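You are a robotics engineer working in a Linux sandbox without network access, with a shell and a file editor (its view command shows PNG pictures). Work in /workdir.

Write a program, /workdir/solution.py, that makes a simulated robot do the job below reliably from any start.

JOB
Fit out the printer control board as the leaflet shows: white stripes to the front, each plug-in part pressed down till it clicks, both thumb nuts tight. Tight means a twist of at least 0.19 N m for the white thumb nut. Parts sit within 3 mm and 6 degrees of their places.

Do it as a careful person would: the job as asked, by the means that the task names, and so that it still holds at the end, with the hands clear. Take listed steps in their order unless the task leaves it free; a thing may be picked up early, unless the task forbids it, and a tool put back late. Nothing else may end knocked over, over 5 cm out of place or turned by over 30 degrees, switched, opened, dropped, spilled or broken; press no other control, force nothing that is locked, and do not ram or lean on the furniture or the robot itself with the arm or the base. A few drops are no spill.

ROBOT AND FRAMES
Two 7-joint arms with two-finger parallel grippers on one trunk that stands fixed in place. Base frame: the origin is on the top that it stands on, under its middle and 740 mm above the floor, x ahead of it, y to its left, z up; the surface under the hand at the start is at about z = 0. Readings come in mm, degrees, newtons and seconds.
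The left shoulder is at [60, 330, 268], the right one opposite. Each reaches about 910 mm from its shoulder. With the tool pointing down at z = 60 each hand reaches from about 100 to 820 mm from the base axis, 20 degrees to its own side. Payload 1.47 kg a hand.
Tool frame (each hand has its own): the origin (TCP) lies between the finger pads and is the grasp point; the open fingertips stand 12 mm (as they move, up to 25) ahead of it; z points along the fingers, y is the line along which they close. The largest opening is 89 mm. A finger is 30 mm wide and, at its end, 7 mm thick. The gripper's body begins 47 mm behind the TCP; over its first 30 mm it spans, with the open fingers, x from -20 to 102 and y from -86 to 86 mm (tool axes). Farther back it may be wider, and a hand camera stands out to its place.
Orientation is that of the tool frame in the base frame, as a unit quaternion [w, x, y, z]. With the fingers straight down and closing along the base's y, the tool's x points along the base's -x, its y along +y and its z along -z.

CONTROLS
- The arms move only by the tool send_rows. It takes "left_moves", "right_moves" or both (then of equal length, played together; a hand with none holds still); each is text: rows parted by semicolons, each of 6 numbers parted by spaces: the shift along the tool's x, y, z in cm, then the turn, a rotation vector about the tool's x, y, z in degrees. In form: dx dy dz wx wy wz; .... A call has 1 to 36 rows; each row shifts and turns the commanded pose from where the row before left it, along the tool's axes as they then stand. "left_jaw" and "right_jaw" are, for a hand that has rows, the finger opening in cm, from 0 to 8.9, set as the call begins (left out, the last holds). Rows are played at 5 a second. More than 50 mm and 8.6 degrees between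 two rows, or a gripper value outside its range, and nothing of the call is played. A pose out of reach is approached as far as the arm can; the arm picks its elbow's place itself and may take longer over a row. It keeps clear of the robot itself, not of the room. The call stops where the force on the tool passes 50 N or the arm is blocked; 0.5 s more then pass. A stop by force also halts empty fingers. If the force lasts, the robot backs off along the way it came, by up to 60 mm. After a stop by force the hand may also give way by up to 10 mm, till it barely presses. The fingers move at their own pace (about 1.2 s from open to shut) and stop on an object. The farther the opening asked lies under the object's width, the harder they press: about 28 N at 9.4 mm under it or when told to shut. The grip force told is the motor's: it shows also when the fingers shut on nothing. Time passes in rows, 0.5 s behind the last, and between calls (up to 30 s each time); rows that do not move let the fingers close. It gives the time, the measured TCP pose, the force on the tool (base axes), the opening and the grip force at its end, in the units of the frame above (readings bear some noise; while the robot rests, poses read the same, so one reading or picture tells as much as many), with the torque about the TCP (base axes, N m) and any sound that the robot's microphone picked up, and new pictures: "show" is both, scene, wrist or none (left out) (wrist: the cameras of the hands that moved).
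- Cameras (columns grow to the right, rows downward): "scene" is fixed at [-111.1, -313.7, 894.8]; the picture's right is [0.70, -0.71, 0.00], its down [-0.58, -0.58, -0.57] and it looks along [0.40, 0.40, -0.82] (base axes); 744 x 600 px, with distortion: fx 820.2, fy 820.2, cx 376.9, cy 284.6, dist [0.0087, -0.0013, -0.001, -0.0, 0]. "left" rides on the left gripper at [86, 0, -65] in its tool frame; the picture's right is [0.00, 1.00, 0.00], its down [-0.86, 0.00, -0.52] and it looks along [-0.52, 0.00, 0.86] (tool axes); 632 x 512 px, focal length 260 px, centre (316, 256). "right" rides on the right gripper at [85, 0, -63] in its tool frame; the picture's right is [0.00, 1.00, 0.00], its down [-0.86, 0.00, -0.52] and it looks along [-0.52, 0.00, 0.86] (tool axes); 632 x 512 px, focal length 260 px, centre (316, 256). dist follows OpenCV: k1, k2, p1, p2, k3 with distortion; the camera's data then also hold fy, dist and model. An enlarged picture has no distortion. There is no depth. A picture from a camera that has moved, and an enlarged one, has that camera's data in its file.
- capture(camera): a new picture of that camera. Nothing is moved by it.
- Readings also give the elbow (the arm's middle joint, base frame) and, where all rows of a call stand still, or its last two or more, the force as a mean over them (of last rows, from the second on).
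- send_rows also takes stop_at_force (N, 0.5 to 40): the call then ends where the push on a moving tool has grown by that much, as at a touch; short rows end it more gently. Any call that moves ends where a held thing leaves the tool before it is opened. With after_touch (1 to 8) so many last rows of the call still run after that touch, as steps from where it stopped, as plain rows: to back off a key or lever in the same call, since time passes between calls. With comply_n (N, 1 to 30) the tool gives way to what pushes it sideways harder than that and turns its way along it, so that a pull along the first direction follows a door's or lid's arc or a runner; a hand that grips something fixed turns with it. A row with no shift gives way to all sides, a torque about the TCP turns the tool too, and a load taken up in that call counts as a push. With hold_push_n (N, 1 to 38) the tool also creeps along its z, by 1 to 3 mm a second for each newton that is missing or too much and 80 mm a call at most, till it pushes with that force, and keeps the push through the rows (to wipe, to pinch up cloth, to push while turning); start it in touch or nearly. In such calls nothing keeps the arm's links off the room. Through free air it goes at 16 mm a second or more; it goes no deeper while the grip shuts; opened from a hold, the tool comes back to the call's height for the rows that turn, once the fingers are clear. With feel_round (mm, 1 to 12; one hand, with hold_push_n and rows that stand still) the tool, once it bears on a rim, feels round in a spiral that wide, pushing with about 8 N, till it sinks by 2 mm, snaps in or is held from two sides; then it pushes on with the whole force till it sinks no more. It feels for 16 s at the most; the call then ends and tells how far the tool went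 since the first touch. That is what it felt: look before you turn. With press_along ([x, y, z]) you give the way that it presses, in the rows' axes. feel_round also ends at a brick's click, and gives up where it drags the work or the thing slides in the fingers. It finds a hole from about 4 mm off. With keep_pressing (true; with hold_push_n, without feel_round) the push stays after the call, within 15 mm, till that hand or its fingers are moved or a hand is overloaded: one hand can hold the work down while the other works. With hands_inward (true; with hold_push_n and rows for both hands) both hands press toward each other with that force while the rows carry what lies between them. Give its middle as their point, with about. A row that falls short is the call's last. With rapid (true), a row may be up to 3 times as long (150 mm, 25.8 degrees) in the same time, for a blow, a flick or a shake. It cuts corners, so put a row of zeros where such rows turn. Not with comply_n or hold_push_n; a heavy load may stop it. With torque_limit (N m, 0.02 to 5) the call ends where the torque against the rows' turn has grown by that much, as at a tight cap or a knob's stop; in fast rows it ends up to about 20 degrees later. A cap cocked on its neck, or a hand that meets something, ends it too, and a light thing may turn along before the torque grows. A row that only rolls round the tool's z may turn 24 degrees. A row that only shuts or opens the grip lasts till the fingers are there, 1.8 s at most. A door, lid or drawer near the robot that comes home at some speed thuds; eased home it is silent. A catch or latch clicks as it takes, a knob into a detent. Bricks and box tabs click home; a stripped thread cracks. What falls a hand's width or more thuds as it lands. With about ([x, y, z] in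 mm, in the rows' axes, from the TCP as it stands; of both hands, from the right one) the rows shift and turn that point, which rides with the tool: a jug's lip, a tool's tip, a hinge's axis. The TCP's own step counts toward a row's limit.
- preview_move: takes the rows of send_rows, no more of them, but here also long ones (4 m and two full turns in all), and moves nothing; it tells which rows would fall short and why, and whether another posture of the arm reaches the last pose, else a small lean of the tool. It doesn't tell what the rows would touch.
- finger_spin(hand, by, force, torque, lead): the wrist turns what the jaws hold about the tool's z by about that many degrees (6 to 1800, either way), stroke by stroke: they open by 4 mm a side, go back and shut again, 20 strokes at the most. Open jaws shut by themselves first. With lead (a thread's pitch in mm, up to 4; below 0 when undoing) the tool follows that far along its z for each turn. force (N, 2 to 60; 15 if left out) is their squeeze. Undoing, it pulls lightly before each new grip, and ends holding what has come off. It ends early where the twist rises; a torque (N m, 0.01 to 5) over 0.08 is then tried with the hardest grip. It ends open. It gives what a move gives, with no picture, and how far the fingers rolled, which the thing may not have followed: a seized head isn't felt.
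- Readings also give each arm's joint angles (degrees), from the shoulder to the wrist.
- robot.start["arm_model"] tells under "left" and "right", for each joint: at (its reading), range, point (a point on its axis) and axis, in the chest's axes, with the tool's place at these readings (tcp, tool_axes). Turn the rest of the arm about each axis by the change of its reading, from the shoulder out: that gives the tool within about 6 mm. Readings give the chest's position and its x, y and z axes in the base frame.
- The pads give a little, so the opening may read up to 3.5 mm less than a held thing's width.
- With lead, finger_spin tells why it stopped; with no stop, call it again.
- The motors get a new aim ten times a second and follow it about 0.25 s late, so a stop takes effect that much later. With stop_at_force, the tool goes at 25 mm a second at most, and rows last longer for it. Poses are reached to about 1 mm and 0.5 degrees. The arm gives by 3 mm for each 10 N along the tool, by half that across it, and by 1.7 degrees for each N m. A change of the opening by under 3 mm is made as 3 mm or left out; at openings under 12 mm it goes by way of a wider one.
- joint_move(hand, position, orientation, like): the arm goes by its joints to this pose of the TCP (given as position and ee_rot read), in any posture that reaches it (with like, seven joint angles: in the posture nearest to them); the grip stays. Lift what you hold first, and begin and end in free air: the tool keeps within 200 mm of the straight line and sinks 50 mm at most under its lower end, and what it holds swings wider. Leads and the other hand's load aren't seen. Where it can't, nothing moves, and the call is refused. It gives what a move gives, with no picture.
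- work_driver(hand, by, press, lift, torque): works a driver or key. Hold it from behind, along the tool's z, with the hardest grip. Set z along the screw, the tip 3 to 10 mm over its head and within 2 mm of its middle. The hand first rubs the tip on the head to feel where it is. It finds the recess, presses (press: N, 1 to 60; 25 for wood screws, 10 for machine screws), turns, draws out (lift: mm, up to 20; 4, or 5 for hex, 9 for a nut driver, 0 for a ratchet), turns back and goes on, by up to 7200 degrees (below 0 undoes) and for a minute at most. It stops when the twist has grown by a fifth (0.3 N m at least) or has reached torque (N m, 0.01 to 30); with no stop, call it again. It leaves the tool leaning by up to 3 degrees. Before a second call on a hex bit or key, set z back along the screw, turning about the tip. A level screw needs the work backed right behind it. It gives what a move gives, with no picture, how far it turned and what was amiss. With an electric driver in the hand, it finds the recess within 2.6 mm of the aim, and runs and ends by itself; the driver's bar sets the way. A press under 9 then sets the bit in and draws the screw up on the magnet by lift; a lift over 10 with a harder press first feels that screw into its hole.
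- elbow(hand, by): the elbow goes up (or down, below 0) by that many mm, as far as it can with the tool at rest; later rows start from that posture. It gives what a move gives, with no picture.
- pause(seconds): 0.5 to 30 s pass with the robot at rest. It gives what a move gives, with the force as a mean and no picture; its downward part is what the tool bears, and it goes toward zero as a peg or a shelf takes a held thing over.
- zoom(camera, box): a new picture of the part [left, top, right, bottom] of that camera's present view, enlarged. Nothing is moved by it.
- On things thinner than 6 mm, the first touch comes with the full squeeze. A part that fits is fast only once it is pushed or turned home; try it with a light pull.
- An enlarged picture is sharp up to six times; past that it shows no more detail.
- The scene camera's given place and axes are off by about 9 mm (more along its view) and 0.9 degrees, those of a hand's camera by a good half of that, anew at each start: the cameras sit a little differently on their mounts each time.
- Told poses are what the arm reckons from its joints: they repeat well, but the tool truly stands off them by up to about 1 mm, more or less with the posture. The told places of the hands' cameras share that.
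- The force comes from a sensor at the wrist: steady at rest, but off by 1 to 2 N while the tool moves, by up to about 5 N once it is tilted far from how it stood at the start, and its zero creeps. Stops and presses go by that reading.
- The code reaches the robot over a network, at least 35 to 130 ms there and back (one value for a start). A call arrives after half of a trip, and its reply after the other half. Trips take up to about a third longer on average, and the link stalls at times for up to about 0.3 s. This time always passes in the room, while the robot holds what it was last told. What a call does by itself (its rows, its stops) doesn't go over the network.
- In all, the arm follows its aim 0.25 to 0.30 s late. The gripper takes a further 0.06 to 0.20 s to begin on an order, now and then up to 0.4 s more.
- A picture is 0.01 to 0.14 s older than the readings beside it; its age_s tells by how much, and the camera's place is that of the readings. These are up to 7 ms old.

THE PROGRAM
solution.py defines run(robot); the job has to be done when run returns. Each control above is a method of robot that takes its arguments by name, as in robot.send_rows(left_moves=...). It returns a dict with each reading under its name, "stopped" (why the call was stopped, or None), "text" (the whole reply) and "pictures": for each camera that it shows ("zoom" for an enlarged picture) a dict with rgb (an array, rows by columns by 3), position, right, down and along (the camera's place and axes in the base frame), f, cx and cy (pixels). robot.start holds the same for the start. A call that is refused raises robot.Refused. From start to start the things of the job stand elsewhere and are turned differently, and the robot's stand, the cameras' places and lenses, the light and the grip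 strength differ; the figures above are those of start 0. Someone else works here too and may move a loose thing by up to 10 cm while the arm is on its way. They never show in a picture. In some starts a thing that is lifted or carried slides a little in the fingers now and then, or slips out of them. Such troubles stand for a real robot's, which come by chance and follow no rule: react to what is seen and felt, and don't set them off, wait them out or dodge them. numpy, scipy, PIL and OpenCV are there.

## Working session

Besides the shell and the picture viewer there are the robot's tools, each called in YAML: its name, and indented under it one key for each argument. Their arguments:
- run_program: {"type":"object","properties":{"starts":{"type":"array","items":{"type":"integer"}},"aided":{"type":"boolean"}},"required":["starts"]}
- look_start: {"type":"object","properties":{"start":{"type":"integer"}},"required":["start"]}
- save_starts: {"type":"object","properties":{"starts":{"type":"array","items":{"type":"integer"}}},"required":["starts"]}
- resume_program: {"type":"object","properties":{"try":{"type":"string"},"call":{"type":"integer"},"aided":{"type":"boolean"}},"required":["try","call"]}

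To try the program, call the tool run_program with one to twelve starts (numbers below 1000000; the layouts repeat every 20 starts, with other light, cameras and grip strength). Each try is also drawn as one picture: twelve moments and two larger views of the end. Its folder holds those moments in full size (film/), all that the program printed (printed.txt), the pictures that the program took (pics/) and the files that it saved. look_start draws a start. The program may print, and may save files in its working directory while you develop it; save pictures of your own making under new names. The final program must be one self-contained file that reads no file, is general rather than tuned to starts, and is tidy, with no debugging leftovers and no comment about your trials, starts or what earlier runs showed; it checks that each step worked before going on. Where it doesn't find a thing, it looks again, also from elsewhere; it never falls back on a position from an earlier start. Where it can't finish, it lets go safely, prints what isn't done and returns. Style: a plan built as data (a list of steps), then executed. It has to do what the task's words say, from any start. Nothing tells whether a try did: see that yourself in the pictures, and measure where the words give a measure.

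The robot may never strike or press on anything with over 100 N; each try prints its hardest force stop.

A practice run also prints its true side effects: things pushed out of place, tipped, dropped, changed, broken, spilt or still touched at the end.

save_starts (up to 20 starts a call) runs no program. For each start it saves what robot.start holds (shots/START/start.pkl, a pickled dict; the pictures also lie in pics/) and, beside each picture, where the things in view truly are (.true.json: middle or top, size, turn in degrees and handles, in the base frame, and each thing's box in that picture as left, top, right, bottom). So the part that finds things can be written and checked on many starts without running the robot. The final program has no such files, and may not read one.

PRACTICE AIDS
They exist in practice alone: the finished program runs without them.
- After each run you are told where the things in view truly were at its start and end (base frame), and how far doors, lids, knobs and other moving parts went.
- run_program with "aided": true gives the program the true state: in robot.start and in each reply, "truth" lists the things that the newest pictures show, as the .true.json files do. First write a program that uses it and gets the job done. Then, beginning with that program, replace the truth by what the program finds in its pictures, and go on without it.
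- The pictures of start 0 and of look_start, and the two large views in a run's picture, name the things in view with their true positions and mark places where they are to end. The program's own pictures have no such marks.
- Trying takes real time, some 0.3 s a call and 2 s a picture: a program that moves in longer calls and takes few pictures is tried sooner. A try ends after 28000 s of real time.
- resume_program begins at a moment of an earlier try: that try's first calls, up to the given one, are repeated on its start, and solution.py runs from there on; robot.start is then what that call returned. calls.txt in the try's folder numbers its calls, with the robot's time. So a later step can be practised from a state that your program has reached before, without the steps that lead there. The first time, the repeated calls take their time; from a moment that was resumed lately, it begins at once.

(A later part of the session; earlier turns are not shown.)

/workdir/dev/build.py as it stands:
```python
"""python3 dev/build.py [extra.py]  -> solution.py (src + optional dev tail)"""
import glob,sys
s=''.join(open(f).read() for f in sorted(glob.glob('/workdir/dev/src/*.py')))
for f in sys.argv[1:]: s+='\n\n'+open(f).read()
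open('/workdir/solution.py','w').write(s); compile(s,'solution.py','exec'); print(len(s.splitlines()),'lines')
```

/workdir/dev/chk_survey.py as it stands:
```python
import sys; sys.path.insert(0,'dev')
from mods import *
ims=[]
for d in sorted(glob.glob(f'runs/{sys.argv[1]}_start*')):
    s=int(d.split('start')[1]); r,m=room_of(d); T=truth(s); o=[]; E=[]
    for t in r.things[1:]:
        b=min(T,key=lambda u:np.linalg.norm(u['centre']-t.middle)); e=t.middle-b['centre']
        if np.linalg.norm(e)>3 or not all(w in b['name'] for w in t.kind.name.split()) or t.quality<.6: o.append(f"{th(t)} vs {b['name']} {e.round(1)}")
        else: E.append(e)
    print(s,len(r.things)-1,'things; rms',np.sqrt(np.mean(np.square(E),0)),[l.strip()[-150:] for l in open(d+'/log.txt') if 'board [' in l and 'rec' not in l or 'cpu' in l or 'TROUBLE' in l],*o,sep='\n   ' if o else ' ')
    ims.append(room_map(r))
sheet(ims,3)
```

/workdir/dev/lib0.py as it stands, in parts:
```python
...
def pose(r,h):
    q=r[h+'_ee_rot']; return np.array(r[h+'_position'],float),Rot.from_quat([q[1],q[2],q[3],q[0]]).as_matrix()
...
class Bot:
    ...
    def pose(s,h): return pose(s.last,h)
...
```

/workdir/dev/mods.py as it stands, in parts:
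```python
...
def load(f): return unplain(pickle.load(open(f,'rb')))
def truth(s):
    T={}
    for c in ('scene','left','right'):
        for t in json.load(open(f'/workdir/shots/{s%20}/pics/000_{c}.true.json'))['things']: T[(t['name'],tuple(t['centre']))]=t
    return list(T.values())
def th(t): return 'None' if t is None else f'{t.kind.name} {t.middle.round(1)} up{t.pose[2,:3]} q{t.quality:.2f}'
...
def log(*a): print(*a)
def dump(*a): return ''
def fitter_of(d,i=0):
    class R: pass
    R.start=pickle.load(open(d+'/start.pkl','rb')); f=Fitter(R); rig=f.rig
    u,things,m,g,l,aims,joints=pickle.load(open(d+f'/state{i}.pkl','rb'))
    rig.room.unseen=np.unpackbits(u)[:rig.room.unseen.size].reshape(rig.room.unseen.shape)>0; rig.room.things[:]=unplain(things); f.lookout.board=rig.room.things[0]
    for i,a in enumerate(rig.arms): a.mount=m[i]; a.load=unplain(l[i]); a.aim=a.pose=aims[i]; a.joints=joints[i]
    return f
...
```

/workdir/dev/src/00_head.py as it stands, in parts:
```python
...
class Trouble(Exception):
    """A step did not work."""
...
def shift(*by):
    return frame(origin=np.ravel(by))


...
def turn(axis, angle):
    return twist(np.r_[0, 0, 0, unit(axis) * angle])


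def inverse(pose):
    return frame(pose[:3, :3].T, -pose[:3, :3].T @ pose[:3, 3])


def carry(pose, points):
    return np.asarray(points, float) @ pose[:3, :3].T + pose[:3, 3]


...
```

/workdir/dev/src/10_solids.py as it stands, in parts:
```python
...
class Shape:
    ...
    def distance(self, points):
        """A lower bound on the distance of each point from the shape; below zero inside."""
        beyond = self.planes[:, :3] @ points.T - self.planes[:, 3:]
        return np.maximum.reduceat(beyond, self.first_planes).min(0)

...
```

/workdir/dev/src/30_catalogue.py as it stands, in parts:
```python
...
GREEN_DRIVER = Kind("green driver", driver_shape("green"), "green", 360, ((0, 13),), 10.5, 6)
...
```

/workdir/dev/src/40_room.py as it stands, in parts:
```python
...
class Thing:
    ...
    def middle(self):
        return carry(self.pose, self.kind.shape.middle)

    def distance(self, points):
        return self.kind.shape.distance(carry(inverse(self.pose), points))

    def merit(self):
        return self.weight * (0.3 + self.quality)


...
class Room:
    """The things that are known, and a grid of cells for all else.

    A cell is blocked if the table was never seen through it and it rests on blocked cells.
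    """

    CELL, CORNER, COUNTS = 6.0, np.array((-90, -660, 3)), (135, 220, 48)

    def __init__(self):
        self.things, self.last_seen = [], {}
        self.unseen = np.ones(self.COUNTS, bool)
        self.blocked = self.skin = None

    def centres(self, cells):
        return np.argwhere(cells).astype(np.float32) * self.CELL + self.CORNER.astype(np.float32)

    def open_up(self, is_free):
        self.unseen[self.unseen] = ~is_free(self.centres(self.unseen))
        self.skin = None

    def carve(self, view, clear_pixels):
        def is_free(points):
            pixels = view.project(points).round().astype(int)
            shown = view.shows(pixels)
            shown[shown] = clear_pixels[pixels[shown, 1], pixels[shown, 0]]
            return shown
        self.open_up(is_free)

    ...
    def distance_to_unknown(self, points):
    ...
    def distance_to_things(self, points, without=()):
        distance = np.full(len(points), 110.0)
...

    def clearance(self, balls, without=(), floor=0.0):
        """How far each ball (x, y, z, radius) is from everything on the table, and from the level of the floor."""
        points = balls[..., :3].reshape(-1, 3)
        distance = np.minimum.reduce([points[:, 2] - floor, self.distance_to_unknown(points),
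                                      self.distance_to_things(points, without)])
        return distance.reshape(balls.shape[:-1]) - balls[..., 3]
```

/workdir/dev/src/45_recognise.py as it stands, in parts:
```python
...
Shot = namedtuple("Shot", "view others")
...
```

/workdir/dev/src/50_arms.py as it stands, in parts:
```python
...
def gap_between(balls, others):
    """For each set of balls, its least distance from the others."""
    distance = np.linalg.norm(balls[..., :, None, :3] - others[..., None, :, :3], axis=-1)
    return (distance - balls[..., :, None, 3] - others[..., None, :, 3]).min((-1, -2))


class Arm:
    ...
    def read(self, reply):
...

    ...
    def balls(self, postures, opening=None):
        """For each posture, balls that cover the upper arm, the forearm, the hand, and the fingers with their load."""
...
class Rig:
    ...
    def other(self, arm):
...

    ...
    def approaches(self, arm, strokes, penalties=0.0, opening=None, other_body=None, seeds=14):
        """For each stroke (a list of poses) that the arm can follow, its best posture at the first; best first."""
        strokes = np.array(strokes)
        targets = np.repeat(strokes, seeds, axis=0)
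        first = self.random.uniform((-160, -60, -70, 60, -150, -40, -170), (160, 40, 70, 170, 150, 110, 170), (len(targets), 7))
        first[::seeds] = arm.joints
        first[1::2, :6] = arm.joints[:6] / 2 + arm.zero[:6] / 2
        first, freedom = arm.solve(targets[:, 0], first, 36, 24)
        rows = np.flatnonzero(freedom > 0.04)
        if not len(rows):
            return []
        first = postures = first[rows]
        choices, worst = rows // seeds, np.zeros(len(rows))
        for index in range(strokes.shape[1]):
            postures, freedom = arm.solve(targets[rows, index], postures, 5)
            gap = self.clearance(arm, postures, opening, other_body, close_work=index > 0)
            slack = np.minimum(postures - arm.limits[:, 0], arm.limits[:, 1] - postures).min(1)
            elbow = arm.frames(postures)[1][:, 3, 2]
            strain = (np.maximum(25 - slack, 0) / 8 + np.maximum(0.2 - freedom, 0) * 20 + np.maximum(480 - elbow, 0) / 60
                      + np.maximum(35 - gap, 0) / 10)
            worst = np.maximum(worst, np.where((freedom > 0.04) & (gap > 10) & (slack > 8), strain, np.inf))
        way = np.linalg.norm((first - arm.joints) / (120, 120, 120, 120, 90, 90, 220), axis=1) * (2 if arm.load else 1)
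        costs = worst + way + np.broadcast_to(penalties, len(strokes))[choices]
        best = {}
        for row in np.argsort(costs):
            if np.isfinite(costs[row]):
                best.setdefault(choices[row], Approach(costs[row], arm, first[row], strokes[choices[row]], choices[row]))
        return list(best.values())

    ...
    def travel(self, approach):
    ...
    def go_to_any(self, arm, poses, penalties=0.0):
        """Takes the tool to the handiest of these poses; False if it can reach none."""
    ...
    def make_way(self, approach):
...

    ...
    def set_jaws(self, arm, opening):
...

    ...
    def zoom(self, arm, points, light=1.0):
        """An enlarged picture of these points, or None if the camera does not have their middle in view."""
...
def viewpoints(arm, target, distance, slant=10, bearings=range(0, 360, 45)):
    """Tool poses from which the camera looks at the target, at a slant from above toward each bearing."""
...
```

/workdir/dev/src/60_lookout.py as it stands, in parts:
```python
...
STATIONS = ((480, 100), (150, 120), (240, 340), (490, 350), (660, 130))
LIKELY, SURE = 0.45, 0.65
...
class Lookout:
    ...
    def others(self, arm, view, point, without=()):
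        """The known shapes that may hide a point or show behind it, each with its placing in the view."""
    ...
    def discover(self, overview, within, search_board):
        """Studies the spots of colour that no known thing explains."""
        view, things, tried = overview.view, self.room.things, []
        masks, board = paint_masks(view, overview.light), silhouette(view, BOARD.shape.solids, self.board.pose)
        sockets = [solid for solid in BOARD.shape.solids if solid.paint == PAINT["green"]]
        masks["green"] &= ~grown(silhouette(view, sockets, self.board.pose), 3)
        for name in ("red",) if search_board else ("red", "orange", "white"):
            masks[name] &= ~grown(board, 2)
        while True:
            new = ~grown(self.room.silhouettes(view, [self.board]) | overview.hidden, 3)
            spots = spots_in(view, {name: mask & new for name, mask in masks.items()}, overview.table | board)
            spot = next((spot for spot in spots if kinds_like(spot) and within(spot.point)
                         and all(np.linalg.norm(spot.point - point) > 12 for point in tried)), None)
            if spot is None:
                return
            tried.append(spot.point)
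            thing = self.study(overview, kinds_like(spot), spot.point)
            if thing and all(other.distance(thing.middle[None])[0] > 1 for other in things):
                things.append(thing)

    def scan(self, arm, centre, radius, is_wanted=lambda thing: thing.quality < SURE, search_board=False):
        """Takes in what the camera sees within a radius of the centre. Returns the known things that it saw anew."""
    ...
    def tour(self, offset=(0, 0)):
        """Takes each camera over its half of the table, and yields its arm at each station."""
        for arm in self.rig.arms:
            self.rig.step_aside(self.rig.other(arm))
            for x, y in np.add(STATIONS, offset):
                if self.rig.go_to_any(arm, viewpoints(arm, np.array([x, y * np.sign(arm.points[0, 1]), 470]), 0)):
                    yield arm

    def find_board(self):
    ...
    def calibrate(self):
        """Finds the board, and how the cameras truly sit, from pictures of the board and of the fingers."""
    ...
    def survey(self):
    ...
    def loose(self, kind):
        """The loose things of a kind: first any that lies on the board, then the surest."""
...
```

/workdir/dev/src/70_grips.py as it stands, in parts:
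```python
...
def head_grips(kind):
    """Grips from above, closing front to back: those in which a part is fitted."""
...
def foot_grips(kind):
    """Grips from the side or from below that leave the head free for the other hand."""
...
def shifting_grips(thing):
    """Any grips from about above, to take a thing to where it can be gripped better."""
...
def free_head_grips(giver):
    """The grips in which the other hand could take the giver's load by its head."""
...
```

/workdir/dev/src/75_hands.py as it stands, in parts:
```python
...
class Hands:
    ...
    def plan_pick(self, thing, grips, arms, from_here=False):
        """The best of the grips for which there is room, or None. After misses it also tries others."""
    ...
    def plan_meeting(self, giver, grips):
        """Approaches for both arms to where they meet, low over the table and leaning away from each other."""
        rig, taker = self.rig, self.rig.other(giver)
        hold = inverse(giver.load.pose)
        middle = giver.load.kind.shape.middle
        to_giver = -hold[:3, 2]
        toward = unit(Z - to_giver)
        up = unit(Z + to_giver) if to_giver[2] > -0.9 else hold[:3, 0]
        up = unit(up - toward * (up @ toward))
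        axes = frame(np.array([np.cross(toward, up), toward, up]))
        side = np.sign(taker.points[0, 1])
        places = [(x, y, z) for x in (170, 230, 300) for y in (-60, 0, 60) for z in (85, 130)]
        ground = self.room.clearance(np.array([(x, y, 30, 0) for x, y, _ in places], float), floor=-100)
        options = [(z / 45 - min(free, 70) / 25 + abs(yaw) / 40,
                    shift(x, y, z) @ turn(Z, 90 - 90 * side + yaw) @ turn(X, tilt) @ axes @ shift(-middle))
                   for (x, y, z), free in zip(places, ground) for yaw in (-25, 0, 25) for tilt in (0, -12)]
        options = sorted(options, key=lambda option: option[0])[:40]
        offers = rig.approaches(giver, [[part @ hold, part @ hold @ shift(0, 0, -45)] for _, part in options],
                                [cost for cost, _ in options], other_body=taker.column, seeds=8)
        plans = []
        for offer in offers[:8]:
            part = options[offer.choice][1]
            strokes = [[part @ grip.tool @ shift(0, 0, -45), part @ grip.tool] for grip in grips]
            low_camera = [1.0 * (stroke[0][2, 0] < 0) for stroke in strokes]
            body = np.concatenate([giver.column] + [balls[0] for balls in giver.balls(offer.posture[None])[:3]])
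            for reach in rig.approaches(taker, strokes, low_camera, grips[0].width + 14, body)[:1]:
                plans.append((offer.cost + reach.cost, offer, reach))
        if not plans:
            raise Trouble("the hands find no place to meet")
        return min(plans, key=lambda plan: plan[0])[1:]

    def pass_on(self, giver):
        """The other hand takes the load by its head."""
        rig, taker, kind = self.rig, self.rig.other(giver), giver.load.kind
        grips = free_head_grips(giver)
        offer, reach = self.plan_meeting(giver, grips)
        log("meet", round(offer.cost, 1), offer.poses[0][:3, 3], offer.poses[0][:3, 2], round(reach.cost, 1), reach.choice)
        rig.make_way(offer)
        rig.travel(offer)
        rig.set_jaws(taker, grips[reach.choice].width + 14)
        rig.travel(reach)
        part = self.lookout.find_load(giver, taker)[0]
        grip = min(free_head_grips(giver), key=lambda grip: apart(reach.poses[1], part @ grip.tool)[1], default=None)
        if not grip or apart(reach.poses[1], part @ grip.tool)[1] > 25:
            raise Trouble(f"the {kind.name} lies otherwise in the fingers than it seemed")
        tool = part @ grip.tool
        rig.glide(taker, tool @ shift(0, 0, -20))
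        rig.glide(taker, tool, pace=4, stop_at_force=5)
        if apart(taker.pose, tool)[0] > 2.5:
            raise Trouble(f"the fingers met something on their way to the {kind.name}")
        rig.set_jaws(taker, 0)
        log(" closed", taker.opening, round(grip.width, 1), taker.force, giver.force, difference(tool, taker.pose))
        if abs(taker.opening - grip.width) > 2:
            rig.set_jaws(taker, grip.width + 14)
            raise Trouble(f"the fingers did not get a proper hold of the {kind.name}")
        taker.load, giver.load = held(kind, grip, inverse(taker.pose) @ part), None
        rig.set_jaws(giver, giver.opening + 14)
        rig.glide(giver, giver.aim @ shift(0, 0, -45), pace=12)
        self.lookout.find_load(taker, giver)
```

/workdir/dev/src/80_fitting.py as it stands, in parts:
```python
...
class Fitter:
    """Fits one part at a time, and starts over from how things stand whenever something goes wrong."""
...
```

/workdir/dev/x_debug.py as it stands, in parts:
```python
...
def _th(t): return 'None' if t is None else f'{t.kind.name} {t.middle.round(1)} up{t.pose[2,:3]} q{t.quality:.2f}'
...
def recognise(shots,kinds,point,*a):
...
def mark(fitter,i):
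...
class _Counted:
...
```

```bash
cd /workdir && python3 - <<'E'
p='dev/src/75_hands.py'; s=open(p).read()
a=s.index("        side = np.sign(taker.points[0, 1])\n"); b=s.index("    def pass_on")
s=s[:a]+'''        side = np.sign(taker.points[0, 1])
        options = rig.random.uniform((180, -140, 80, -50, -25, -20), (400, 140, 135, 50, 10, 20), (300, 6))
        parts = [shift(x, y, z) @ turn(Z, 90 - 90 * side + yaw) @ turn(X, tilt) @ turn(Y, roll) @ axes @ shift(-middle)
                 for x, y, z, yaw, tilt, roll in options]
        ground = options[:, :3] * (1, 1, 0) + Z * 5
        costs = (options[:, 2] / 45 - np.clip(self.lookout.board.distance(ground), 0, 70) / 20
                 - np.clip(self.room.distance_to_things(ground), 0, 40) / 40)
        offers = rig.approaches(giver, [[part @ hold, part @ hold @ shift(0, 0, -45)] for part in parts], costs,
                                other_body=taker.column, seeds=6)[:120]

        def reaches(offers, body, seeds):
            strokes = [[parts[offer.choice] @ grip.tool @ shift(0, 0, -back) for back in (45, 0)]
                       for offer in offers for grip in grips]
            costs = np.repeat([offer.cost for offer in offers], len(grips))
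            return rig.approaches(taker, strokes, costs, grips[0].width + 14, body, seeds) if strokes else []

        for rough in reaches(offers, giver.column, 6)[:10]:
            offer = offers[rough.choice // len(grips)]
            body = np.concatenate([giver.column] + [balls[0] for balls in giver.balls(offer.posture[None])[:3]])
            for reach in reaches([offer], body, 30):
                if reach.cost < rough.cost + 3:
                    return offer, reach
        raise Trouble("the hands find no place to meet")

'''+s[b:]
open(p,'w').write(s)
p='dev/src/50_arms.py'; s=open(p).read()
s=s.replace("""                      + np.maximum(35 - gap, 0) / 10)
""","""                      + np.maximum(35 - gap, 0) / 10 + np.maximum(np.abs(postures[:, 2]) - 60, 0) / 20
                      + np.maximum(np.abs(postures[:, 4]) - 120, 0) / 20 + np.maximum(15 - postures[:, 5], 0) / 15)
""")
open(p,'w').write(s)
E
cat > dev/x_survey.py <<'E'
def run(robot):
    _pk.dump(robot.start,open('start.pkl','wb'))
    f=Fitter(_Counted(robot)); rig=f.rig; eyes=f.lookout
    try:
        eyes.calibrate(); eyes.survey(); mark(f,0)
        a=rig.arms[1]
        if rig.go_to_any(a,viewpoints(a,eyes.board.pose[:3,3]+[270,0,130],430,55,(0,))): dump('leaflet',rig.zoom(a,eyes.board.pose[:3,3]+[[200,-190,0],[200,190,0],[340,-190,266],[340,190,266]]))
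        for t in sorted([t for t in rig.room.things if t.kind.head],key=lambda t:t.middle[1]):
            try:
                plan=f.hands.plan_pick(t,head_grips(t.kind)+foot_grips(t.kind),rig.arms)
                if not plan:
                    plan=f.hands.plan_pick(t,shifting_grips(t),rig.arms); log('NOPICK',_th(t),'shift' if plan else 'NONE')
                if plan:
                    arm=plan.approach.arm; log('HOVER',_th(t),arm.name,round(plan.approach.cost,1))
                    rig.make_way(plan.approach); rig.set_jaws(arm,plan.grip.width+2*plan.gap); rig.travel(plan.approach)
                    eyes.scan(arm,t.middle,60,lambda o:o is t or o.quality<SURE,True)
            except Trouble: pass
        mark(f,1)
    except Exception: log('CRASH',_tb.format_exc()[-900:]); print('CRASH')
E
cat > dev/t5.py <<'E'
import sys; sys.path.insert(0,'dev')
from mods import *
f=fitter_of('runs/018_start0',0); rig=f.rig; room=rig.room
for t in room.things:
    if not t.kind.head: continue
    t0=time.time(); plan=f.hands.plan_pick(t,head_grips(t.kind)+foot_grips(t.kind),rig.arms); t1=time.time()
    if not plan: print(th(t),'NOPICK',bool(f.hands.plan_pick(t,shifting_grips(t),rig.arms))); continue
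    arm=plan.approach.arm; j=arm.joints; arm.joints=plan.approach.posture; arm.opening=plan.grip.width; arm.load=Thing(t.kind,inverse(plan.grip.tool))
    g=free_head_grips(arm); out=''
    if g:
        try: o,r=f.hands.plan_meeting(arm,g); out=(o.poses[0][:3,3].round(),round(o.cost,1),round(r.cost-o.cost,1),o.posture.astype(int),r.posture.astype(int),len(g),round(time.time()-t1,1))
        except Trouble: out='NOMEET'
    print(t.kind.name,arm.name,round(plan.approach.cost,1),round(plan.grip.contact),round(t1-t0,1),*out); arm.load=None; arm.joints=j; arm.opening=88
E
python3 dev/t5.py | sed 's/  */ /g'
```

```text
narrow terminal block [288.6 40.1 6. ] up[1. 0. 0.] q0.68 NOPICK True
green driver right 6.5 11 0.2 [ 386. -145. 129.] -0.1 3.0 [ 31 -10 -14 149 41 43 83] [ 15 19 9 134 97 67 -145] 2 1.4
purple driver right 6.2 34 0.3 [ 278. -114. 127.] 1.9 1.9 [ 28 -12 -8 152 42 62 71] [ 67 -17 -12 157 112 23 66] 2 1.2
red fuse right 5.4 17 0.1 [ 357. -142. 116.] -0.1 1.5 [ 42 -8 -33 152 56 52 70] [ 29 10 5 126 64 54 -10] 2 1.3
fan bridge right 4.1 249 0.2
thumb nut right 2.6 100 0.4
thumb nut right 2.6 100 0.3
radio module left 5.0 52 0.2
purple driver right 6.0 34 0.1 [ 359. -141. 129.] 2.4 1.2 [ 34 -17 -20 158 59 42 68] [ 35 4 1 130 68 48 71] 2 1.2
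green driver right 9.2 11 0.1 [ 380. -167. 96.] 2.5 1.6 [ 16 -2 -14 153 71 54 39] [ 40 10 -1 132 88 43 -127] 2 1.3
green driver left 4.9 34 0.2 [336. -79. 108.] 1.6 0.9 [ 39 10 4 134 77 41 74] [ 8 -12 -4 151 52 65 68] 2 1.4
wide terminal block right 4.3 43 0.3 [ 395. -135. 133.] -0.5 1.7 [ 24 -12 0 150 31 35 100] [ 26 16 -1 130 89 66 127] 2 1.4
blue fuse [ 181.6 -181.2 2.6] up[0. 1. 0.] q0.92 NOPICK True
```

```bash
cd /workdir && python3 dev/build.py dev/x_debug.py dev/x_survey.py
```

```text
2013 lines
```

run_program:
  starts: [1,2,4,5,6,7,8,9,10,15]

```text
start 1: the program ran to its end; ended at 318 s after 184 calls; force stops 0; side effects: none; picture: runs/020_start1/film.png
truly, at the start (base frame, mm): orange fan bridge middle [469.0, -13.0, 8.0], turned -88.0 degrees; green motor driver middle [243.0, 157.0, 7.0], turned 103.0 degrees; green motor driver middle [374.0, 198.0, 9.0], turned 0.0 degrees; green motor driver middle [228.0, 24.0, 7.0], turned 84.0 degrees; purple motor driver middle [202.0, 110.0, 7.0], turned 134.0 degrees; purple motor driver middle [470.0, 191.0, 7.0], turned 54.0 degrees; blue radio module middle [242.0, 265.0, 7.0], turned 31.0 degrees; red fuse middle [367.0, -50.0, 4.0], turned 6.0 degrees; blue fuse middle [459.0, -234.0, 3.0], turned -98.0 degrees; wide terminal block middle [380.0, -256.0, 6.0], turned 167.0 degrees; narrow terminal block middle [410.0, -209.0, 6.0], turned 59.0 degrees; white thumb nut middle [401.0, -97.0, 8.0], turned -85.0 degrees; white thumb nut middle [353.0, -138.0, 8.0], turned -77.0 degrees; teal filament spool middle [365.0, 435.0, 84.0], turned 0.0 degrees; leaflet middle [619.0, -7.0, 133.0], turned -87.0 degrees; white plug holder middle [290.0, -120.0, 5.0], turned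 -90.0 degrees
truly, at the end (base frame, mm): orange fan bridge middle [469.0, -13.0, 8.0], turned -88.0 degrees; green motor driver middle [243.0, 157.0, 7.0], turned 103.0 degrees; green motor driver middle [374.0, 198.0, 9.0], turned 0.0 degrees; green motor driver middle [228.0, 24.0, 7.0], turned 84.0 degrees; purple motor driver middle [202.0, 110.0, 7.0], turned 134.0 degrees; purple motor driver middle [470.0, 191.0, 7.0], turned 54.0 degrees; blue radio module middle [242.0, 265.0, 7.0], turned 31.0 degrees; red fuse middle [367.0, -50.0, 4.0], turned 6.0 degrees; blue fuse middle [459.0, -234.0, 3.0], turned -98.0 degrees; wide terminal block middle [380.0, -256.0, 6.0], turned 167.0 degrees; narrow terminal block middle [410.0, -209.0, 6.0], turned 59.0 degrees; white thumb nut middle [401.0, -97.0, 8.0], turned -85.0 degrees; white thumb nut middle [353.0, -138.0, 8.0], turned -77.0 degrees; teal filament spool middle [365.0, 435.0, 84.0], turned 0.0 degrees; grey spool chock middle [365.0, 435.0, 11.0], turned -90.0 degrees; white plug holder middle [290.0, -120.0, 5.0], turned -90.0 degrees

start 2: the simulator could not run this start; take another

start 4: the program ran to its end; ended at 367 s after 172 calls; force stops 0; side effects: none; picture: runs/020_start4/film.png
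truly, at the start (base frame, mm): orange fan bridge middle [427.0, -14.0, 8.0], turned -89.0 degrees; green motor driver middle [215.0, 229.0, 7.0], turned 81.0 degrees; green motor driver middle [151.0, 320.0, 7.0], turned 166.0 degrees; green motor driver middle [197.0, 412.0, 7.0], turned 125.0 degrees; purple motor driver middle [235.0, 142.0, 8.0], turned 48.0 degrees; purple motor driver middle [273.0, 332.0, 7.0], turned 3.0 degrees; blue radio module middle [417.0, 263.0, 7.0], turned 129.0 degrees; red fuse middle [140.0, -88.0, 3.0], turned -29.0 degrees; blue fuse middle [177.0, -159.0, 3.0], turned 103.0 degrees; wide terminal block middle [125.0, 82.0, 6.0], turned 162.0 degrees; narrow terminal block middle [212.0, -10.0, 6.0], turned 60.0 degrees; white thumb nut middle [330.0, -103.0, 8.0], turned 10.0 degrees; white thumb nut middle [426.0, -174.0, 8.0], turned -86.0 degrees; leaflet middle [584.0, 80.0, 133.0], turned -90.0 degrees; teal filament spool middle [315.0, 435.0, 84.0], turned 0.0 degrees; grey spool chock middle [315.0, 435.0, 11.0], turned -90.0 degrees
truly, at the end (base frame, mm): orange fan bridge middle [427.0, -14.0, 8.0], turned -89.0 degrees; green motor driver middle [215.0, 229.0, 7.0], turned 81.0 degrees; green motor driver middle [151.0, 320.0, 7.0], turned 166.0 degrees; green motor driver middle [197.0, 412.0, 7.0], turned 125.0 degrees; purple motor driver middle [235.0, 142.0, 8.0], turned 48.0 degrees; purple motor driver middle [273.0, 332.0, 7.0], turned 3.0 degrees; blue radio module middle [417.0, 263.0, 7.0], turned 129.0 degrees; red fuse middle [140.0, -88.0, 3.0], turned -29.0 degrees; wide terminal block middle [125.0, 82.0, 6.0], turned 162.0 degrees; narrow terminal block middle [212.0, -10.0, 6.0], turned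 60.0 degrees; white thumb nut middle [426.0, -174.0, 8.0], turned -86.0 degrees; teal filament spool middle [315.0, 435.0, 84.0], turned 0.0 degrees; grey spool chock middle [315.0, 435.0, 11.0], turned -90.0 degrees; ball bearing middle [274.0, 535.0, 15.0], turned -90.0 degrees; grey bearing holder middle [295.0, 535.0, 8.0], turned -90.0 degrees; ball bearing middle [316.0, 535.0, 15.0], turned -90.0 degrees

start 5: the program ran to its end; ended at 351 s after 189 calls; force stops 0; side effects: none; picture: runs/020_start5/film.png
truly, at the start (base frame, mm): orange fan bridge middle [475.0, -3.0, 8.0], turned -87.0 degrees; green motor driver middle [329.0, 262.0, 7.0], turned -124.0 degrees; green motor driver middle [238.0, 156.0, 7.0], turned 44.0 degrees; green motor driver middle [287.0, 21.0, 8.0], turned -37.0 degrees; purple motor driver middle [212.0, -10.0, 7.0], turned 69.0 degrees; purple motor driver middle [325.0, 158.0, 7.0], turned 68.0 degrees; blue radio module middle [428.0, 146.0, 7.0], turned 137.0 degrees; red fuse middle [355.0, -261.0, 3.0], turned -128.0 degrees; blue fuse middle [445.0, -261.0, 3.0], turned -68.0 degrees; wide terminal block middle [191.0, 39.0, 6.0], turned 153.0 degrees; narrow terminal block middle [419.0, -42.0, 6.0], turned -94.0 degrees; white thumb nut middle [269.0, -74.0, 8.0], turned -104.0 degrees; white thumb nut middle [395.0, -180.0, 8.0], turned 72.0 degrees; teal filament spool middle [365.0, 335.0, 84.0], turned 0.0 degrees; leaflet middle [622.0, -13.0, 133.0], turned -88.0 degrees; white plug holder middle [290.0, -220.0, 5.0], turned -90.0 degrees
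truly, at the end (base frame, mm): orange fan bridge middle [475.0, -3.0, 8.0], turned -87.0 degrees; green motor driver middle [329.0, 262.0, 7.0], turned -124.0 degrees; green motor driver middle [238.0, 156.0, 7.0], turned 44.0 degrees; green motor driver middle [287.0, 21.0, 8.0], turned -37.0 degrees; purple motor driver middle [325.0, 158.0, 7.0], turned 68.0 degrees; blue radio module middle [428.0, 146.0, 7.0], turned 137.0 degrees; red fuse middle [355.0, -261.0, 3.0], turned -128.0 degrees; blue fuse middle [445.0, -261.0, 3.0], turned -68.0 degrees; wide terminal block middle [191.0, 39.0, 6.0], turned 153.0 degrees; narrow terminal block middle [419.0, -42.0, 6.0], turned -94.0 degrees; white thumb nut middle [395.0, -180.0, 8.0], turned 72.0 degrees; teal filament spool middle [365.0, 335.0, 84.0], turned 0.0 degrees; grey spool chock middle [365.0, 335.0, 11.0], turned -90.0 degrees; ball bearing middle [324.0, 435.0, 15.0], turned -90.0 degrees; ball bearing middle [282.0, 435.0, 15.0], turned -90.0 degrees; grey bearing holder middle [345.0, 435.0, 8.0], turned -90.0 degrees

start 6: the simulator could not run this start; take another

start 7: the simulator could not run this start; take another

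start 8: the simulator could not run this start; take another

start 9: the program ran to its end; ended at 293 s after 175 calls; force stops 0; side effects: none; picture: runs/020_start9/film.png
truly, at the start (base frame, mm): orange fan bridge middle [263.0, 83.0, 8.0], turned 58.0 degrees; green motor driver middle [395.0, 158.0, 7.0], turned -166.0 degrees; green motor driver middle [466.0, 11.0, 7.0], turned 12.0 degrees; green motor driver middle [369.0, 248.0, 7.0], turned 122.0 degrees; purple motor driver middle [457.0, 78.0, 7.0], turned 33.0 degrees; purple motor driver middle [453.0, -125.0, 7.0], turned -132.0 degrees; blue radio module middle [534.0, 229.0, 7.0], turned 4.0 degrees; red fuse middle [388.0, -325.0, 3.0], turned 71.0 degrees; blue fuse middle [490.0, -212.0, 3.0], turned -176.0 degrees; wide terminal block middle [200.0, -50.0, 6.0], turned -82.0 degrees; narrow terminal block middle [492.0, -57.0, 6.0], turned 130.0 degrees; white thumb nut middle [369.0, -196.0, 8.0], turned -78.0 degrees; white thumb nut middle [429.0, -220.0, 8.0], turned -55.0 degrees; teal filament spool middle [365.0, 335.0, 84.0], turned 0.0 degrees; grey spool chock middle [365.0, 335.0, 11.0], turned -90.0 degrees; white plug holder middle [290.0, -220.0, 5.0], turned -90.0 degrees
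truly, at the end (base frame, mm): orange fan bridge middle [263.0, 83.0, 8.0], turned 58.0 degrees; green motor driver middle [395.0, 158.0, 7.0], turned -166.0 degrees; green motor driver middle [466.0, 11.0, 7.0], turned 12.0 degrees; green motor driver middle [369.0, 248.0, 7.0], turned 122.0 degrees; purple motor driver middle [457.0, 78.0, 7.0], turned 33.0 degrees; purple motor driver middle [453.0, -125.0, 7.0], turned -132.0 degrees; blue radio module middle [534.0, 229.0, 7.0], turned 4.0 degrees; red fuse middle [388.0, -325.0, 3.0], turned 71.0 degrees; blue fuse middle [490.0, -212.0, 3.0], turned -176.0 degrees; wide terminal block middle [200.0, -50.0, 6.0], turned -82.0 degrees; narrow terminal block middle [492.0, -57.0, 6.0], turned 130.0 degrees; white thumb nut middle [369.0, -196.0, 8.0], turned -78.0 degrees; white thumb nut middle [429.0, -220.0, 8.0], turned -55.0 degrees; teal filament spool middle [365.0, 335.0, 84.0], turned 0.0 degrees; grey spool chock middle [365.0, 335.0, 11.0], turned -90.0 degrees; grey bearing holder middle [345.0, 435.0, 8.0], turned -90.0 degrees

start 10: the simulator could not run this start; take another

start 15: the simulator could not run this start; take another
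```

```bash
cd /workdir; ls -d runs/020*; free -g | head -2; for d in runs/020*; do echo $d $(ls $d | tr '\n' ' '); grep -h "NOPICK\|TROUBLE\|REFUSED\|CRASH\|POSTURE\|=====" $d/log.txt 2>/dev/null | sed 's/  */ /g; s/\[ /[/g' | cut -c1-210; done
```

```text
runs/020_start1
runs/020_start10
runs/020_start15
runs/020_start2
runs/020_start4
runs/020_start5
runs/020_start6
runs/020_start7
runs/020_start8
runs/020_start9
               total        used        free      shared  buff/cache   available
Mem:               3           0           3           0           0           3
runs/020_start1 calls.txt dump film film.png log.txt pics printed.txt solution.py start.pkl state0.pkl state1.pkl
[99 103s] ===== 0 green driver cpu 29 real 162
[101 109s] POSTURE [25.7 -0.4 22.2 100.8 -17.7 66.1 -66.2] [40.72 -0.55 7.26 101.1 -17.96 65.8 -65.89]
[107 120s] POSTURE [35.4 -2.4 -4.3 130.2 -7.1 60.2 64.6] [24.99 -2.6 5.91 130.32 -6.44 60.17 63.92]
[110 122s] NOPICK blue fuse [458.8 -233.3 2.6] up[-0. 1. -0.] q0.85 shift
[136 171s] NOPICK red fuse [366.5 -48.4 2.6] up[0. 1. -0.] q0.72 shift
[184 318s] ===== 1 green driver cpu 168 real 1289
runs/020_start10 dump log.txt pics printed.txt solution.py start.pkl state0.pkl
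[100 105s] ===== 0 green driver cpu 31 real 169
[108 115s] NOPICK wide terminal block [132.4 -211.3 6.2] up[-0. 1. 0.] q0.99 shift
[144 211s] NOPICK red fuse [456.4 9.3 9.5] up[0. 0. 1.] q0.64 NONE
runs/020_start15 dump log.txt pics printed.txt solution.py start.pkl state0.pkl
[73 79s] POSTURE [35.6 1.9 -39.1 90.2 15. 81.9 -71.5] [24.35 1.63 -27.43 90.31 14.43 81.78 -71.41]
[74 80s] TROUBLE the left arm was held up: stopped (left hand): the force on the tool passed its limit at 67 N (the readings are from after the stop); the commanded pose is now the measured one
[75 82s] TROUBLE the left arm was held up: stopped (left hand): the force on the tool passed its limit at 56 N (the readings are from after the stop); the commanded pose is now the measured one
[104 120s] TROUBLE the right arm was held up: stopped (right hand): the force on the tool passed its limit at 50 N (the readings are from after the stop); the commanded pose is now the measured one
[105 122s] TROUBLE the right arm was held up: stopped (right hand): the force on the tool passed its limit at 50 N (the readings are from after the stop); the commanded pose is now the measured one
[105 122s] ===== 0 green driver cpu 92 real 790
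[127 165s] NOPICK wide terminal block [394.9 -169.5 6.2] up[-0. 1. 0.] q0.74 shift
runs/020_start2 dump log.txt pics printed.txt solution.py start.pkl
runs/020_start4 calls.txt dump film film.png log.txt pics printed.txt solution.py start.pkl state0.pkl state1.pkl
[28 32s] POSTURE [31. 0.1 32.8 93.3 10.9 87.9 -96.7] [55.55 0.01 8.27 93.3 11.06 88.07 -96.94]
[102 99s] ===== 0 green driver cpu 35 real 176
[110 112s] NOPICK blue fuse [176.9 -159.2 2.6] up[-0. 1. 0.] q0.90 shift
[126 156s] NOPICK fan bridge [424.9 -14.2 7.4] up[-0. 0. 1.] q0.76 NONE
[126 156s] NOPICK fan bridge [427.3 -13.5 7.4] up[0. 0. 1.] q0.69 NONE
[132 166s] NOPICK wide terminal block [124.6 83.2 6.2] up[0. 1. -0.] q0.99 shift
[134 188s] POSTURE [82. -0.7 -9.7 143.8 -2.4 36.9 -37.6] [69.86 -0.73 2.39 143.76 -2.15 37.02 -37.72]
[137 189s] NOPICK purple driver [234.1 142.1 7.6] up[1. -0. -0.05] q0.72 shift
[157 338s] NOPICK green driver [152.1 319.8 7.3] up[0.98 0. -0.2 ] q0.76 shift
[172 367s] NOPICK green driver [196.8 412.6 7.3] up[0.98 -0. -0.2 ] q0.75 NONE
[172 367s] ===== 1 green driver cpu 161 real 1302
runs/020_start5 calls.txt dump film film.png log.txt pics printed.txt solution.py start.pkl state0.pkl state1.pkl
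[106 121s] ===== 0 green driver cpu 93 real 800
[131 170s] NOPICK narrow terminal block [420.5 -43.2 6. ] up[-1. 0. 0.] q0.84 shift
[147 272s] NOPICK fan bridge [475.8 -3. 7.4] up[-0. 0. 1.] q0.80 NONE
[147 272s] NOPICK green driver [287.4 21.5 7.3] up[0.98 -0. -0.2 ] q0.70 shift
[182 338s] NOPICK green driver [330.4 261.7 7.3] up[0.98 -0. -0.2 ] q0.72 shift
[189 350s] ===== 1 green driver cpu 203 real 1345
runs/020_start6 dump log.txt pics printed.txt solution.py start.pkl state0.pkl
[118 128s] ===== 0 green driver cpu 94 real 809
runs/020_start7 dump log.txt pics printed.txt solution.py start.pkl
runs/020_start8 dump log.txt pics printed.txt solution.py start.pkl state0.pkl
[121 125s] ===== 0 green driver cpu 93 real 798
[123 138s] POSTURE [39.8 -2.3 14.2 99.2 -22.8 75.5 -47.4] [53.14 -2.29 1.1 99.15 -23.2 75.74 -46.74]
[125 140s] NOPICK red fuse [189.4 -289.4 2.6] up[0. 1. -0.] q0.93 shift
runs/020_start9 calls.txt dump film film.png log.txt pics printed.txt solution.py start.pkl state0.pkl state1.pkl
[21 26s] POSTURE [40.2 -1.8 13.4 97.9 10.3 78.7 -62.8] [50.56 -1.71 3.3 97.85 10.01 78.74 -62.8 ]
[99 98s] ===== 0 green driver cpu 28 real 159
[175 292s] ===== 1 green driver cpu 157 real 1288
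```

```bash
cd /workdir && grep -v "rec " runs/020_start15/log.txt | sed 's/  */ /g' | cut -c1-150 | sed -n 1,30p; ls runs/020_start15/pics | grep png | tail -45 | tr '\n' ' '; tail -3 runs/020_start2/log.txt | cut -c1-150; cat runs/020_start2/printed.txt; dmesg 2>/dev/null | grep -i "oom\|killed" | tail -5
```

```text
[42 44s] calib [[-0.64 0.78 -0.36 0.67 0.24 0.02]
 [-1.73 0.11 -0.23 0.05 0.77 -0.11]
 [ 2.19 -3.46 -0.53 -0.04 0.03 -0.48]
 [ 0. 0. 0.11 0.17 -0.11 0.27]
 [ 0.04 0.03 -0.12 0.03 -0.19 0.22]] [ 0.35 -0.12 0.03 0.47 0.23 0.15 0.14 -0.69 -0.28 -0.53 0.14 -0.08 -0.03 0.21 0.11 -0.39 0.23 0.12] 0.88177491171
[73 79s] POSTURE [ 35.6 1.9 -39.1 90.2 15. 81.9 -71.5] [ 24.35 1.63 -27.43 90.31 14.43 81.78 -71.41]
[74 80s] reply joint_move stopped (left hand): the force on the tool passed its limit at 67 N (the readings are from after the stop); the commanded po
[74 80s] TROUBLE the left arm was held up: stopped (left hand): the force on the tool passed its limit at 67 N (the readings are from after the stop);
[75 82s] reply joint_move stopped (left hand): the force on the tool passed its limit at 56 N (the readings are from after the stop); the commanded po
[75 82s] TROUBLE the left arm was held up: stopped (left hand): the force on the tool passed its limit at 56 N (the readings are from after the stop);
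[76 83s] reply joint_move None | stops so far: 2, the hardest at 67 N
[77 86s] reply joint_move None | stops so far: 2, the hardest at 67 N
[87 93s] reply joint_move None | stops so far: 2, the hardest at 67 N
[93 100s] reply joint_move None | stops so far: 2, the hardest at 67 N
[97 108s] reply joint_move None | stops so far: 2, the hardest at 67 N
[104 120s] reply joint_move stopped (right hand): the force on the tool passed its limit at 50 N (the readings are from after the stop); the commanded
[104 120s] TROUBLE the right arm was held up: stopped (right hand): the force on the tool passed its limit at 50 N (the readings are from after the st
[105 122s] reply joint_move stopped (right hand): the force on the tool passed its limit at 50 N (the readings are from after the stop); the commanded
[105 122s] TROUBLE the right arm was held up: stopped (right hand): the force on the tool passed its limit at 50 N (the readings are from after the st
[105 122s] ===== 0 green driver cpu 92 real 790
[106 124s] reply joint_move None | stops so far: 4, the hardest at 67 N
[107 126s] reply joint_move None | stops so far: 4, the hardest at 67 N
[108 128s] reply joint_move None | stops so far: 4, the hardest at 67 N
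[109 128s] HOVER narrow terminal block [ 261.8 -289.4 6. ] up[1. 0. 0.] q0.95 left 5.6
[110 132s] reply joint_move None | stops so far: 4, the hardest at 67 N
[111 135s] reply joint_move None | stops so far: 4, the hardest at 67 N
[112 137s] reply send_rows None | stops so far: 4, the hardest at 67 N
[113 139s] reply joint_move None | stops so far: 4, the hardest at 67 N
[114 142s] reply joint_move None | stops so far: 4, the hardest at 67 N
[115 145s] reply joint_move None | stops so far: 4, the hardest at 67 N
069_zoom.png 072_left.png 073_zoom.png 074_zoom.png 075_zoom.png 076_zoom.png 079_left.png 080_zoom.png 081_zoom.png 082_zoom.png 083_zoom.png 084_zoom.png 092_right.png 093_zoom.png 094_zoom.png 095_zoom.png 096_zoom.png 097_zoom.png 098_zoom.png 099_zoom.png 100_zoom.png 103_right.png 104_zoom.png 105_zoom.png 106_zoom.png 107_zoom.png 110_right.png 111_zoom.png 112_zoom.png 115_right.png 116_zoom.png 117_zoom.png 118_zoom.png 119_zoom.png 120_zoom.png 128_zoom.png 137_left.png 138_zoom.png 142_left.png 143_zoom.png 148_left.png 149_zoom.png 150_zoom.png 156_left.png 157_zoom.png [112 111s]   rec 048 2 [503.  49.] -> red fuse [494.   52.6   4.5] up[-0.    0.9   0.43] q0.12
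[112 111s]   rec 049 1 [503.  49.] -> red fuse [500.2  45.3   9.5] up[ 0. -0.  1.] q0.07
[113 111s]   rec 050 2 [374. -40.] -> green driver [372.6 -40.5   7.3] up[ 0.98  0.   -0.2 ] q0.42
```

View /workdir/shots/15/pics/000_scene.png

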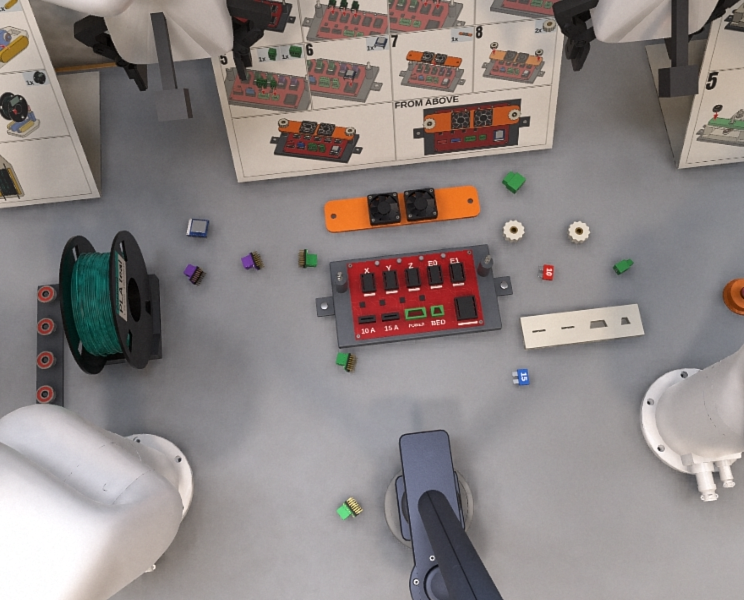

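```bash
cd /workdir && python3 - <<'E'
import cv2,json,numpy as np,glob
fs=['runs/020_start15/pics/079_left','runs/020_start15/pics/092_right','runs/020_start15/pics/115_right']
ims=[]
for f in fs:
    j=json.load(open(f+'.json')); print(f[-10:],j['position'],np.round(j['along'],2),np.round(j['down'],2)); ims.append(cv2.imread(f+'.png'))
cv2.imwrite('view/a.png',cv2.resize(np.hstack(ims),None,fx=.8,fy=.8,interpolation=cv2.INTER_AREA))
import sys; sys.path.insert(0,'dev')
from mods import truth
for s in range(20):
    T=truth(s); print(s,[t['centre'] for t in T if 'leaflet' in t['name']],[t['centre'][:2] for t in T if 'plug holder' in t['name']],end='; ')
E
```

```text
s/079_left [487.9, 342.5, 485.6] [ 0.    0.18 -0.98] [-0.    0.98  0.18]
/092_right [479.4, -100.7, 467.7] [-0.11  0.13 -0.98] [-0.69  0.7   0.17]
/115_right [488.5, -349.3, 467.9] [-0.11  0.13 -0.99] [-0.69  0.7   0.17]
0 [] [[290.0, -120.0]]; 1 [[619.0, -7.0, 133.0]] [[290.0, -120.0]]; 2 [[584.0, -70.0, 133.0]] [[240.0, -270.0]]; 3 [[630.0, -6.0, 133.0]] [[290.0, -220.0]]; 4 [[584.0, 80.0, 133.0]] []; 5 [[622.0, -13.0, 133.0]] [[290.0, -220.0]]; 6 [[634.0, -20.0, 133.0]] [[290.0, -220.0]]; 7 [[634.0, 80.0, 133.0]] [[290.0, -120.0]]; 8 [[584.0, 30.0, 133.0]] [[240.0, -170.0]]; 9 [] [[290.0, -220.0]]; 10 [[634.0, 30.0, 133.0]] [[290.0, -170.0]]; 11 [[580.0, 48.0, 133.0]] [[240.0, -170.0]]; 12 [[584.0, 30.0, 133.0], [534.0, -550.0, 133.0]] []; 13 [[571.0, -25.0, 133.0]] [[240.0, -220.0]]; 14 [[634.0, 80.0, 133.0]] [[290.0, -120.0]]; 15 [[534.0, -20.0, 133.0]] [[190.0, -220.0]]; 16 [] [[290.0, -170.0]]; 17 [] [[290.0, -270.0]]; 18 [[621.0, 102.0, 133.0]] [[290.0, -120.0]]; 19 [[629.0, -64.0, 133.0]] []; 
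```

View /workdir/view/a.png

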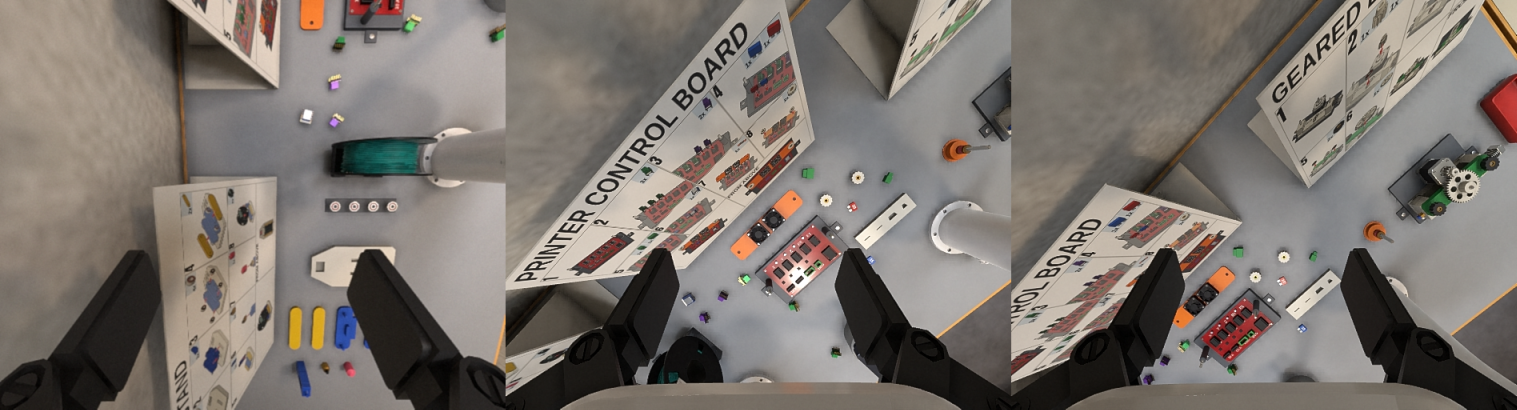

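```bash
cd /workdir && python3 - <<'E'
def sub(f,a,b,n=1):
    p='/workdir/dev/src/'+f; s=open(p).read(); assert s.count(a)>=1,(f,a); open(p,'w').write(s.replace(a,b,n))
sub('40_room.py','''    A cell is blocked if the table was never seen through it and it rests on blocked cells.
''','''    A cell is blocked if the table was never seen through it and it rests on blocked cells.
    Where the table was last seen straight ahead, a wall may stand.
''')
sub('40_room.py','''        return np.argwhere(cells).astype(np.float32) * self.CELL + self.CORNER.astype(np.float32)

    def open_up(self, is_free):
        self.unseen[self.unseen] = ~is_free(self.centres(self.unseen))
        self.skin = None
''','''        return np.argwhere(cells) * self.CELL + self.CORNER

    def open_up(self, is_free):
        for index, layer in enumerate(self.unseen):
            layer[layer] = ~is_free(self.centres(layer[None]) + X * index * self.CELL)
        self.skin = None

    def far_edge(self):
        return self.CORNER[0] + self.CELL * np.flatnonzero((~self.unseen[..., 0]).sum(1) > 2).max()
''')
sub('40_room.py','''        distance = np.minimum.reduce([points[:, 2] - floor, self.distance_to_unknown(points),
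                                      self.distance_to_things(points, without)])''','''        distance = np.minimum.reduce([points[:, 2] - floor, self.far_edge() - points[:, 0],
                                      self.distance_to_unknown(points), self.distance_to_things(points, without)])''')
sub('40_room.py','''    def distance(self, points):
        return self.kind.shape.distance(carry(inverse(self.pose), points))
''','''    def distance(self, points):
        return self.kind.shape.distance(carry(inverse(self.pose), points))

    def overlaps(self, other):
        return other.distance(self.middle[None])[0] < 1 or np.linalg.norm(self.middle - other.middle) < 8
''')
sub('60_lookout.py','if thing and all(other.distance(thing.middle[None])[0] > 1 for other in things):','if thing and not any(map(thing.overlaps, things)):')
sub('10_solids.py','''        beyond = self.planes[:, :3] @ points.T - self.planes[:, 3:]
        return np.maximum.reduceat(beyond, self.first_planes).min(0)''','''        batches = np.array_split(points, len(points) // 2000 + 1)
        return np.concatenate([np.maximum.reduceat(self.planes[:, :3] @ batch.T - self.planes[:, 3:], self.first_planes).min(0)
                               for batch in batches])''')
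sub('50_arms.py','''    distance = np.linalg.norm(balls[..., :, None, :3] - others[..., None, :, :3], axis=-1)
    return (distance - balls[..., :, None, 3] - others[..., None, :, 3]).min((-1, -2))''','''    gaps = [np.linalg.norm(ball[..., None, :3] - others[..., :3], axis=-1) - ball[..., 3:] - others[..., 3]
            for ball in np.moveaxis(balls, -2, 0)]
    return functools.reduce(np.minimum, gaps).min(-1)''')
sub('60_lookout.py','''            for x, y in np.add(STATIONS, offset):
                if self.rig.go_to_any(arm, viewpoints(arm, np.array([x, y * np.sign(arm.points[0, 1]), 470]), 0)):
''','''            for x, y in np.add(STATIONS, offset):
                station = np.array([min(x, self.room.far_edge() - 80), y * np.sign(arm.points[0, 1]), 470])
                if self.rig.go_to_any(arm, viewpoints(arm, station, 0)):
''')
E
cat > dev/t6.py <<'E'
import sys,resource; sys.path.insert(0,'dev')
from mods import *
M=lambda s:print(s,resource.getrusage(0).ru_maxrss//1000,'MB',round(time.process_time(),1))
M('load')
for s in (1,4,5,6,8,9,10,15):
    f=fitter_of(f'runs/020_start{s}',0); print(s,f.room.far_edge(),end='; ')
M('fitter'); rig=f.rig; t=f.lookout.loose(GREEN_DRIVER)[0]
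plan=f.hands.plan_pick(t,head_grips(t.kind)+foot_grips(t.kind),rig.arms); M('pick')
f.hands.plan_pick(t,shifting_grips(t),rig.arms); M('shift')
arm=plan.approach.arm; arm.joints=plan.approach.posture; arm.opening=plan.grip.width; arm.load=Thing(t.kind,inverse(plan.grip.tool))
f.hands.plan_meeting(arm,free_head_grips(arm)); M('meet')
o=load(sorted(glob.glob('runs/020_start15/dump/*rec*'))[0]); recognise([Shot(o[0],[])],o[3],o[4]); M('board')
f.room.carve(o[0],np.ones((512,632),bool)); M('carve')
E
python3 dev/t6.py; python3 dev/chk_survey.py 020 2>&1 | tail -1
```

```text
load 90 MB 0.5
1 714.0; 4 678.0; 5 714.0; 6 714.0; 8 678.0; 9 714.0; 10 714.0; 15 630.0; fitter 141 MB 1.4
pick 141 MB 2.0
shift 141 MB 5.5
meet 141 MB 7.1
board 150 MB 7.8
carve 150 MB 7.8
FileNotFoundError: [Errno 2] No such file or directory: 'runs/020_start2/state0.pkl'
```

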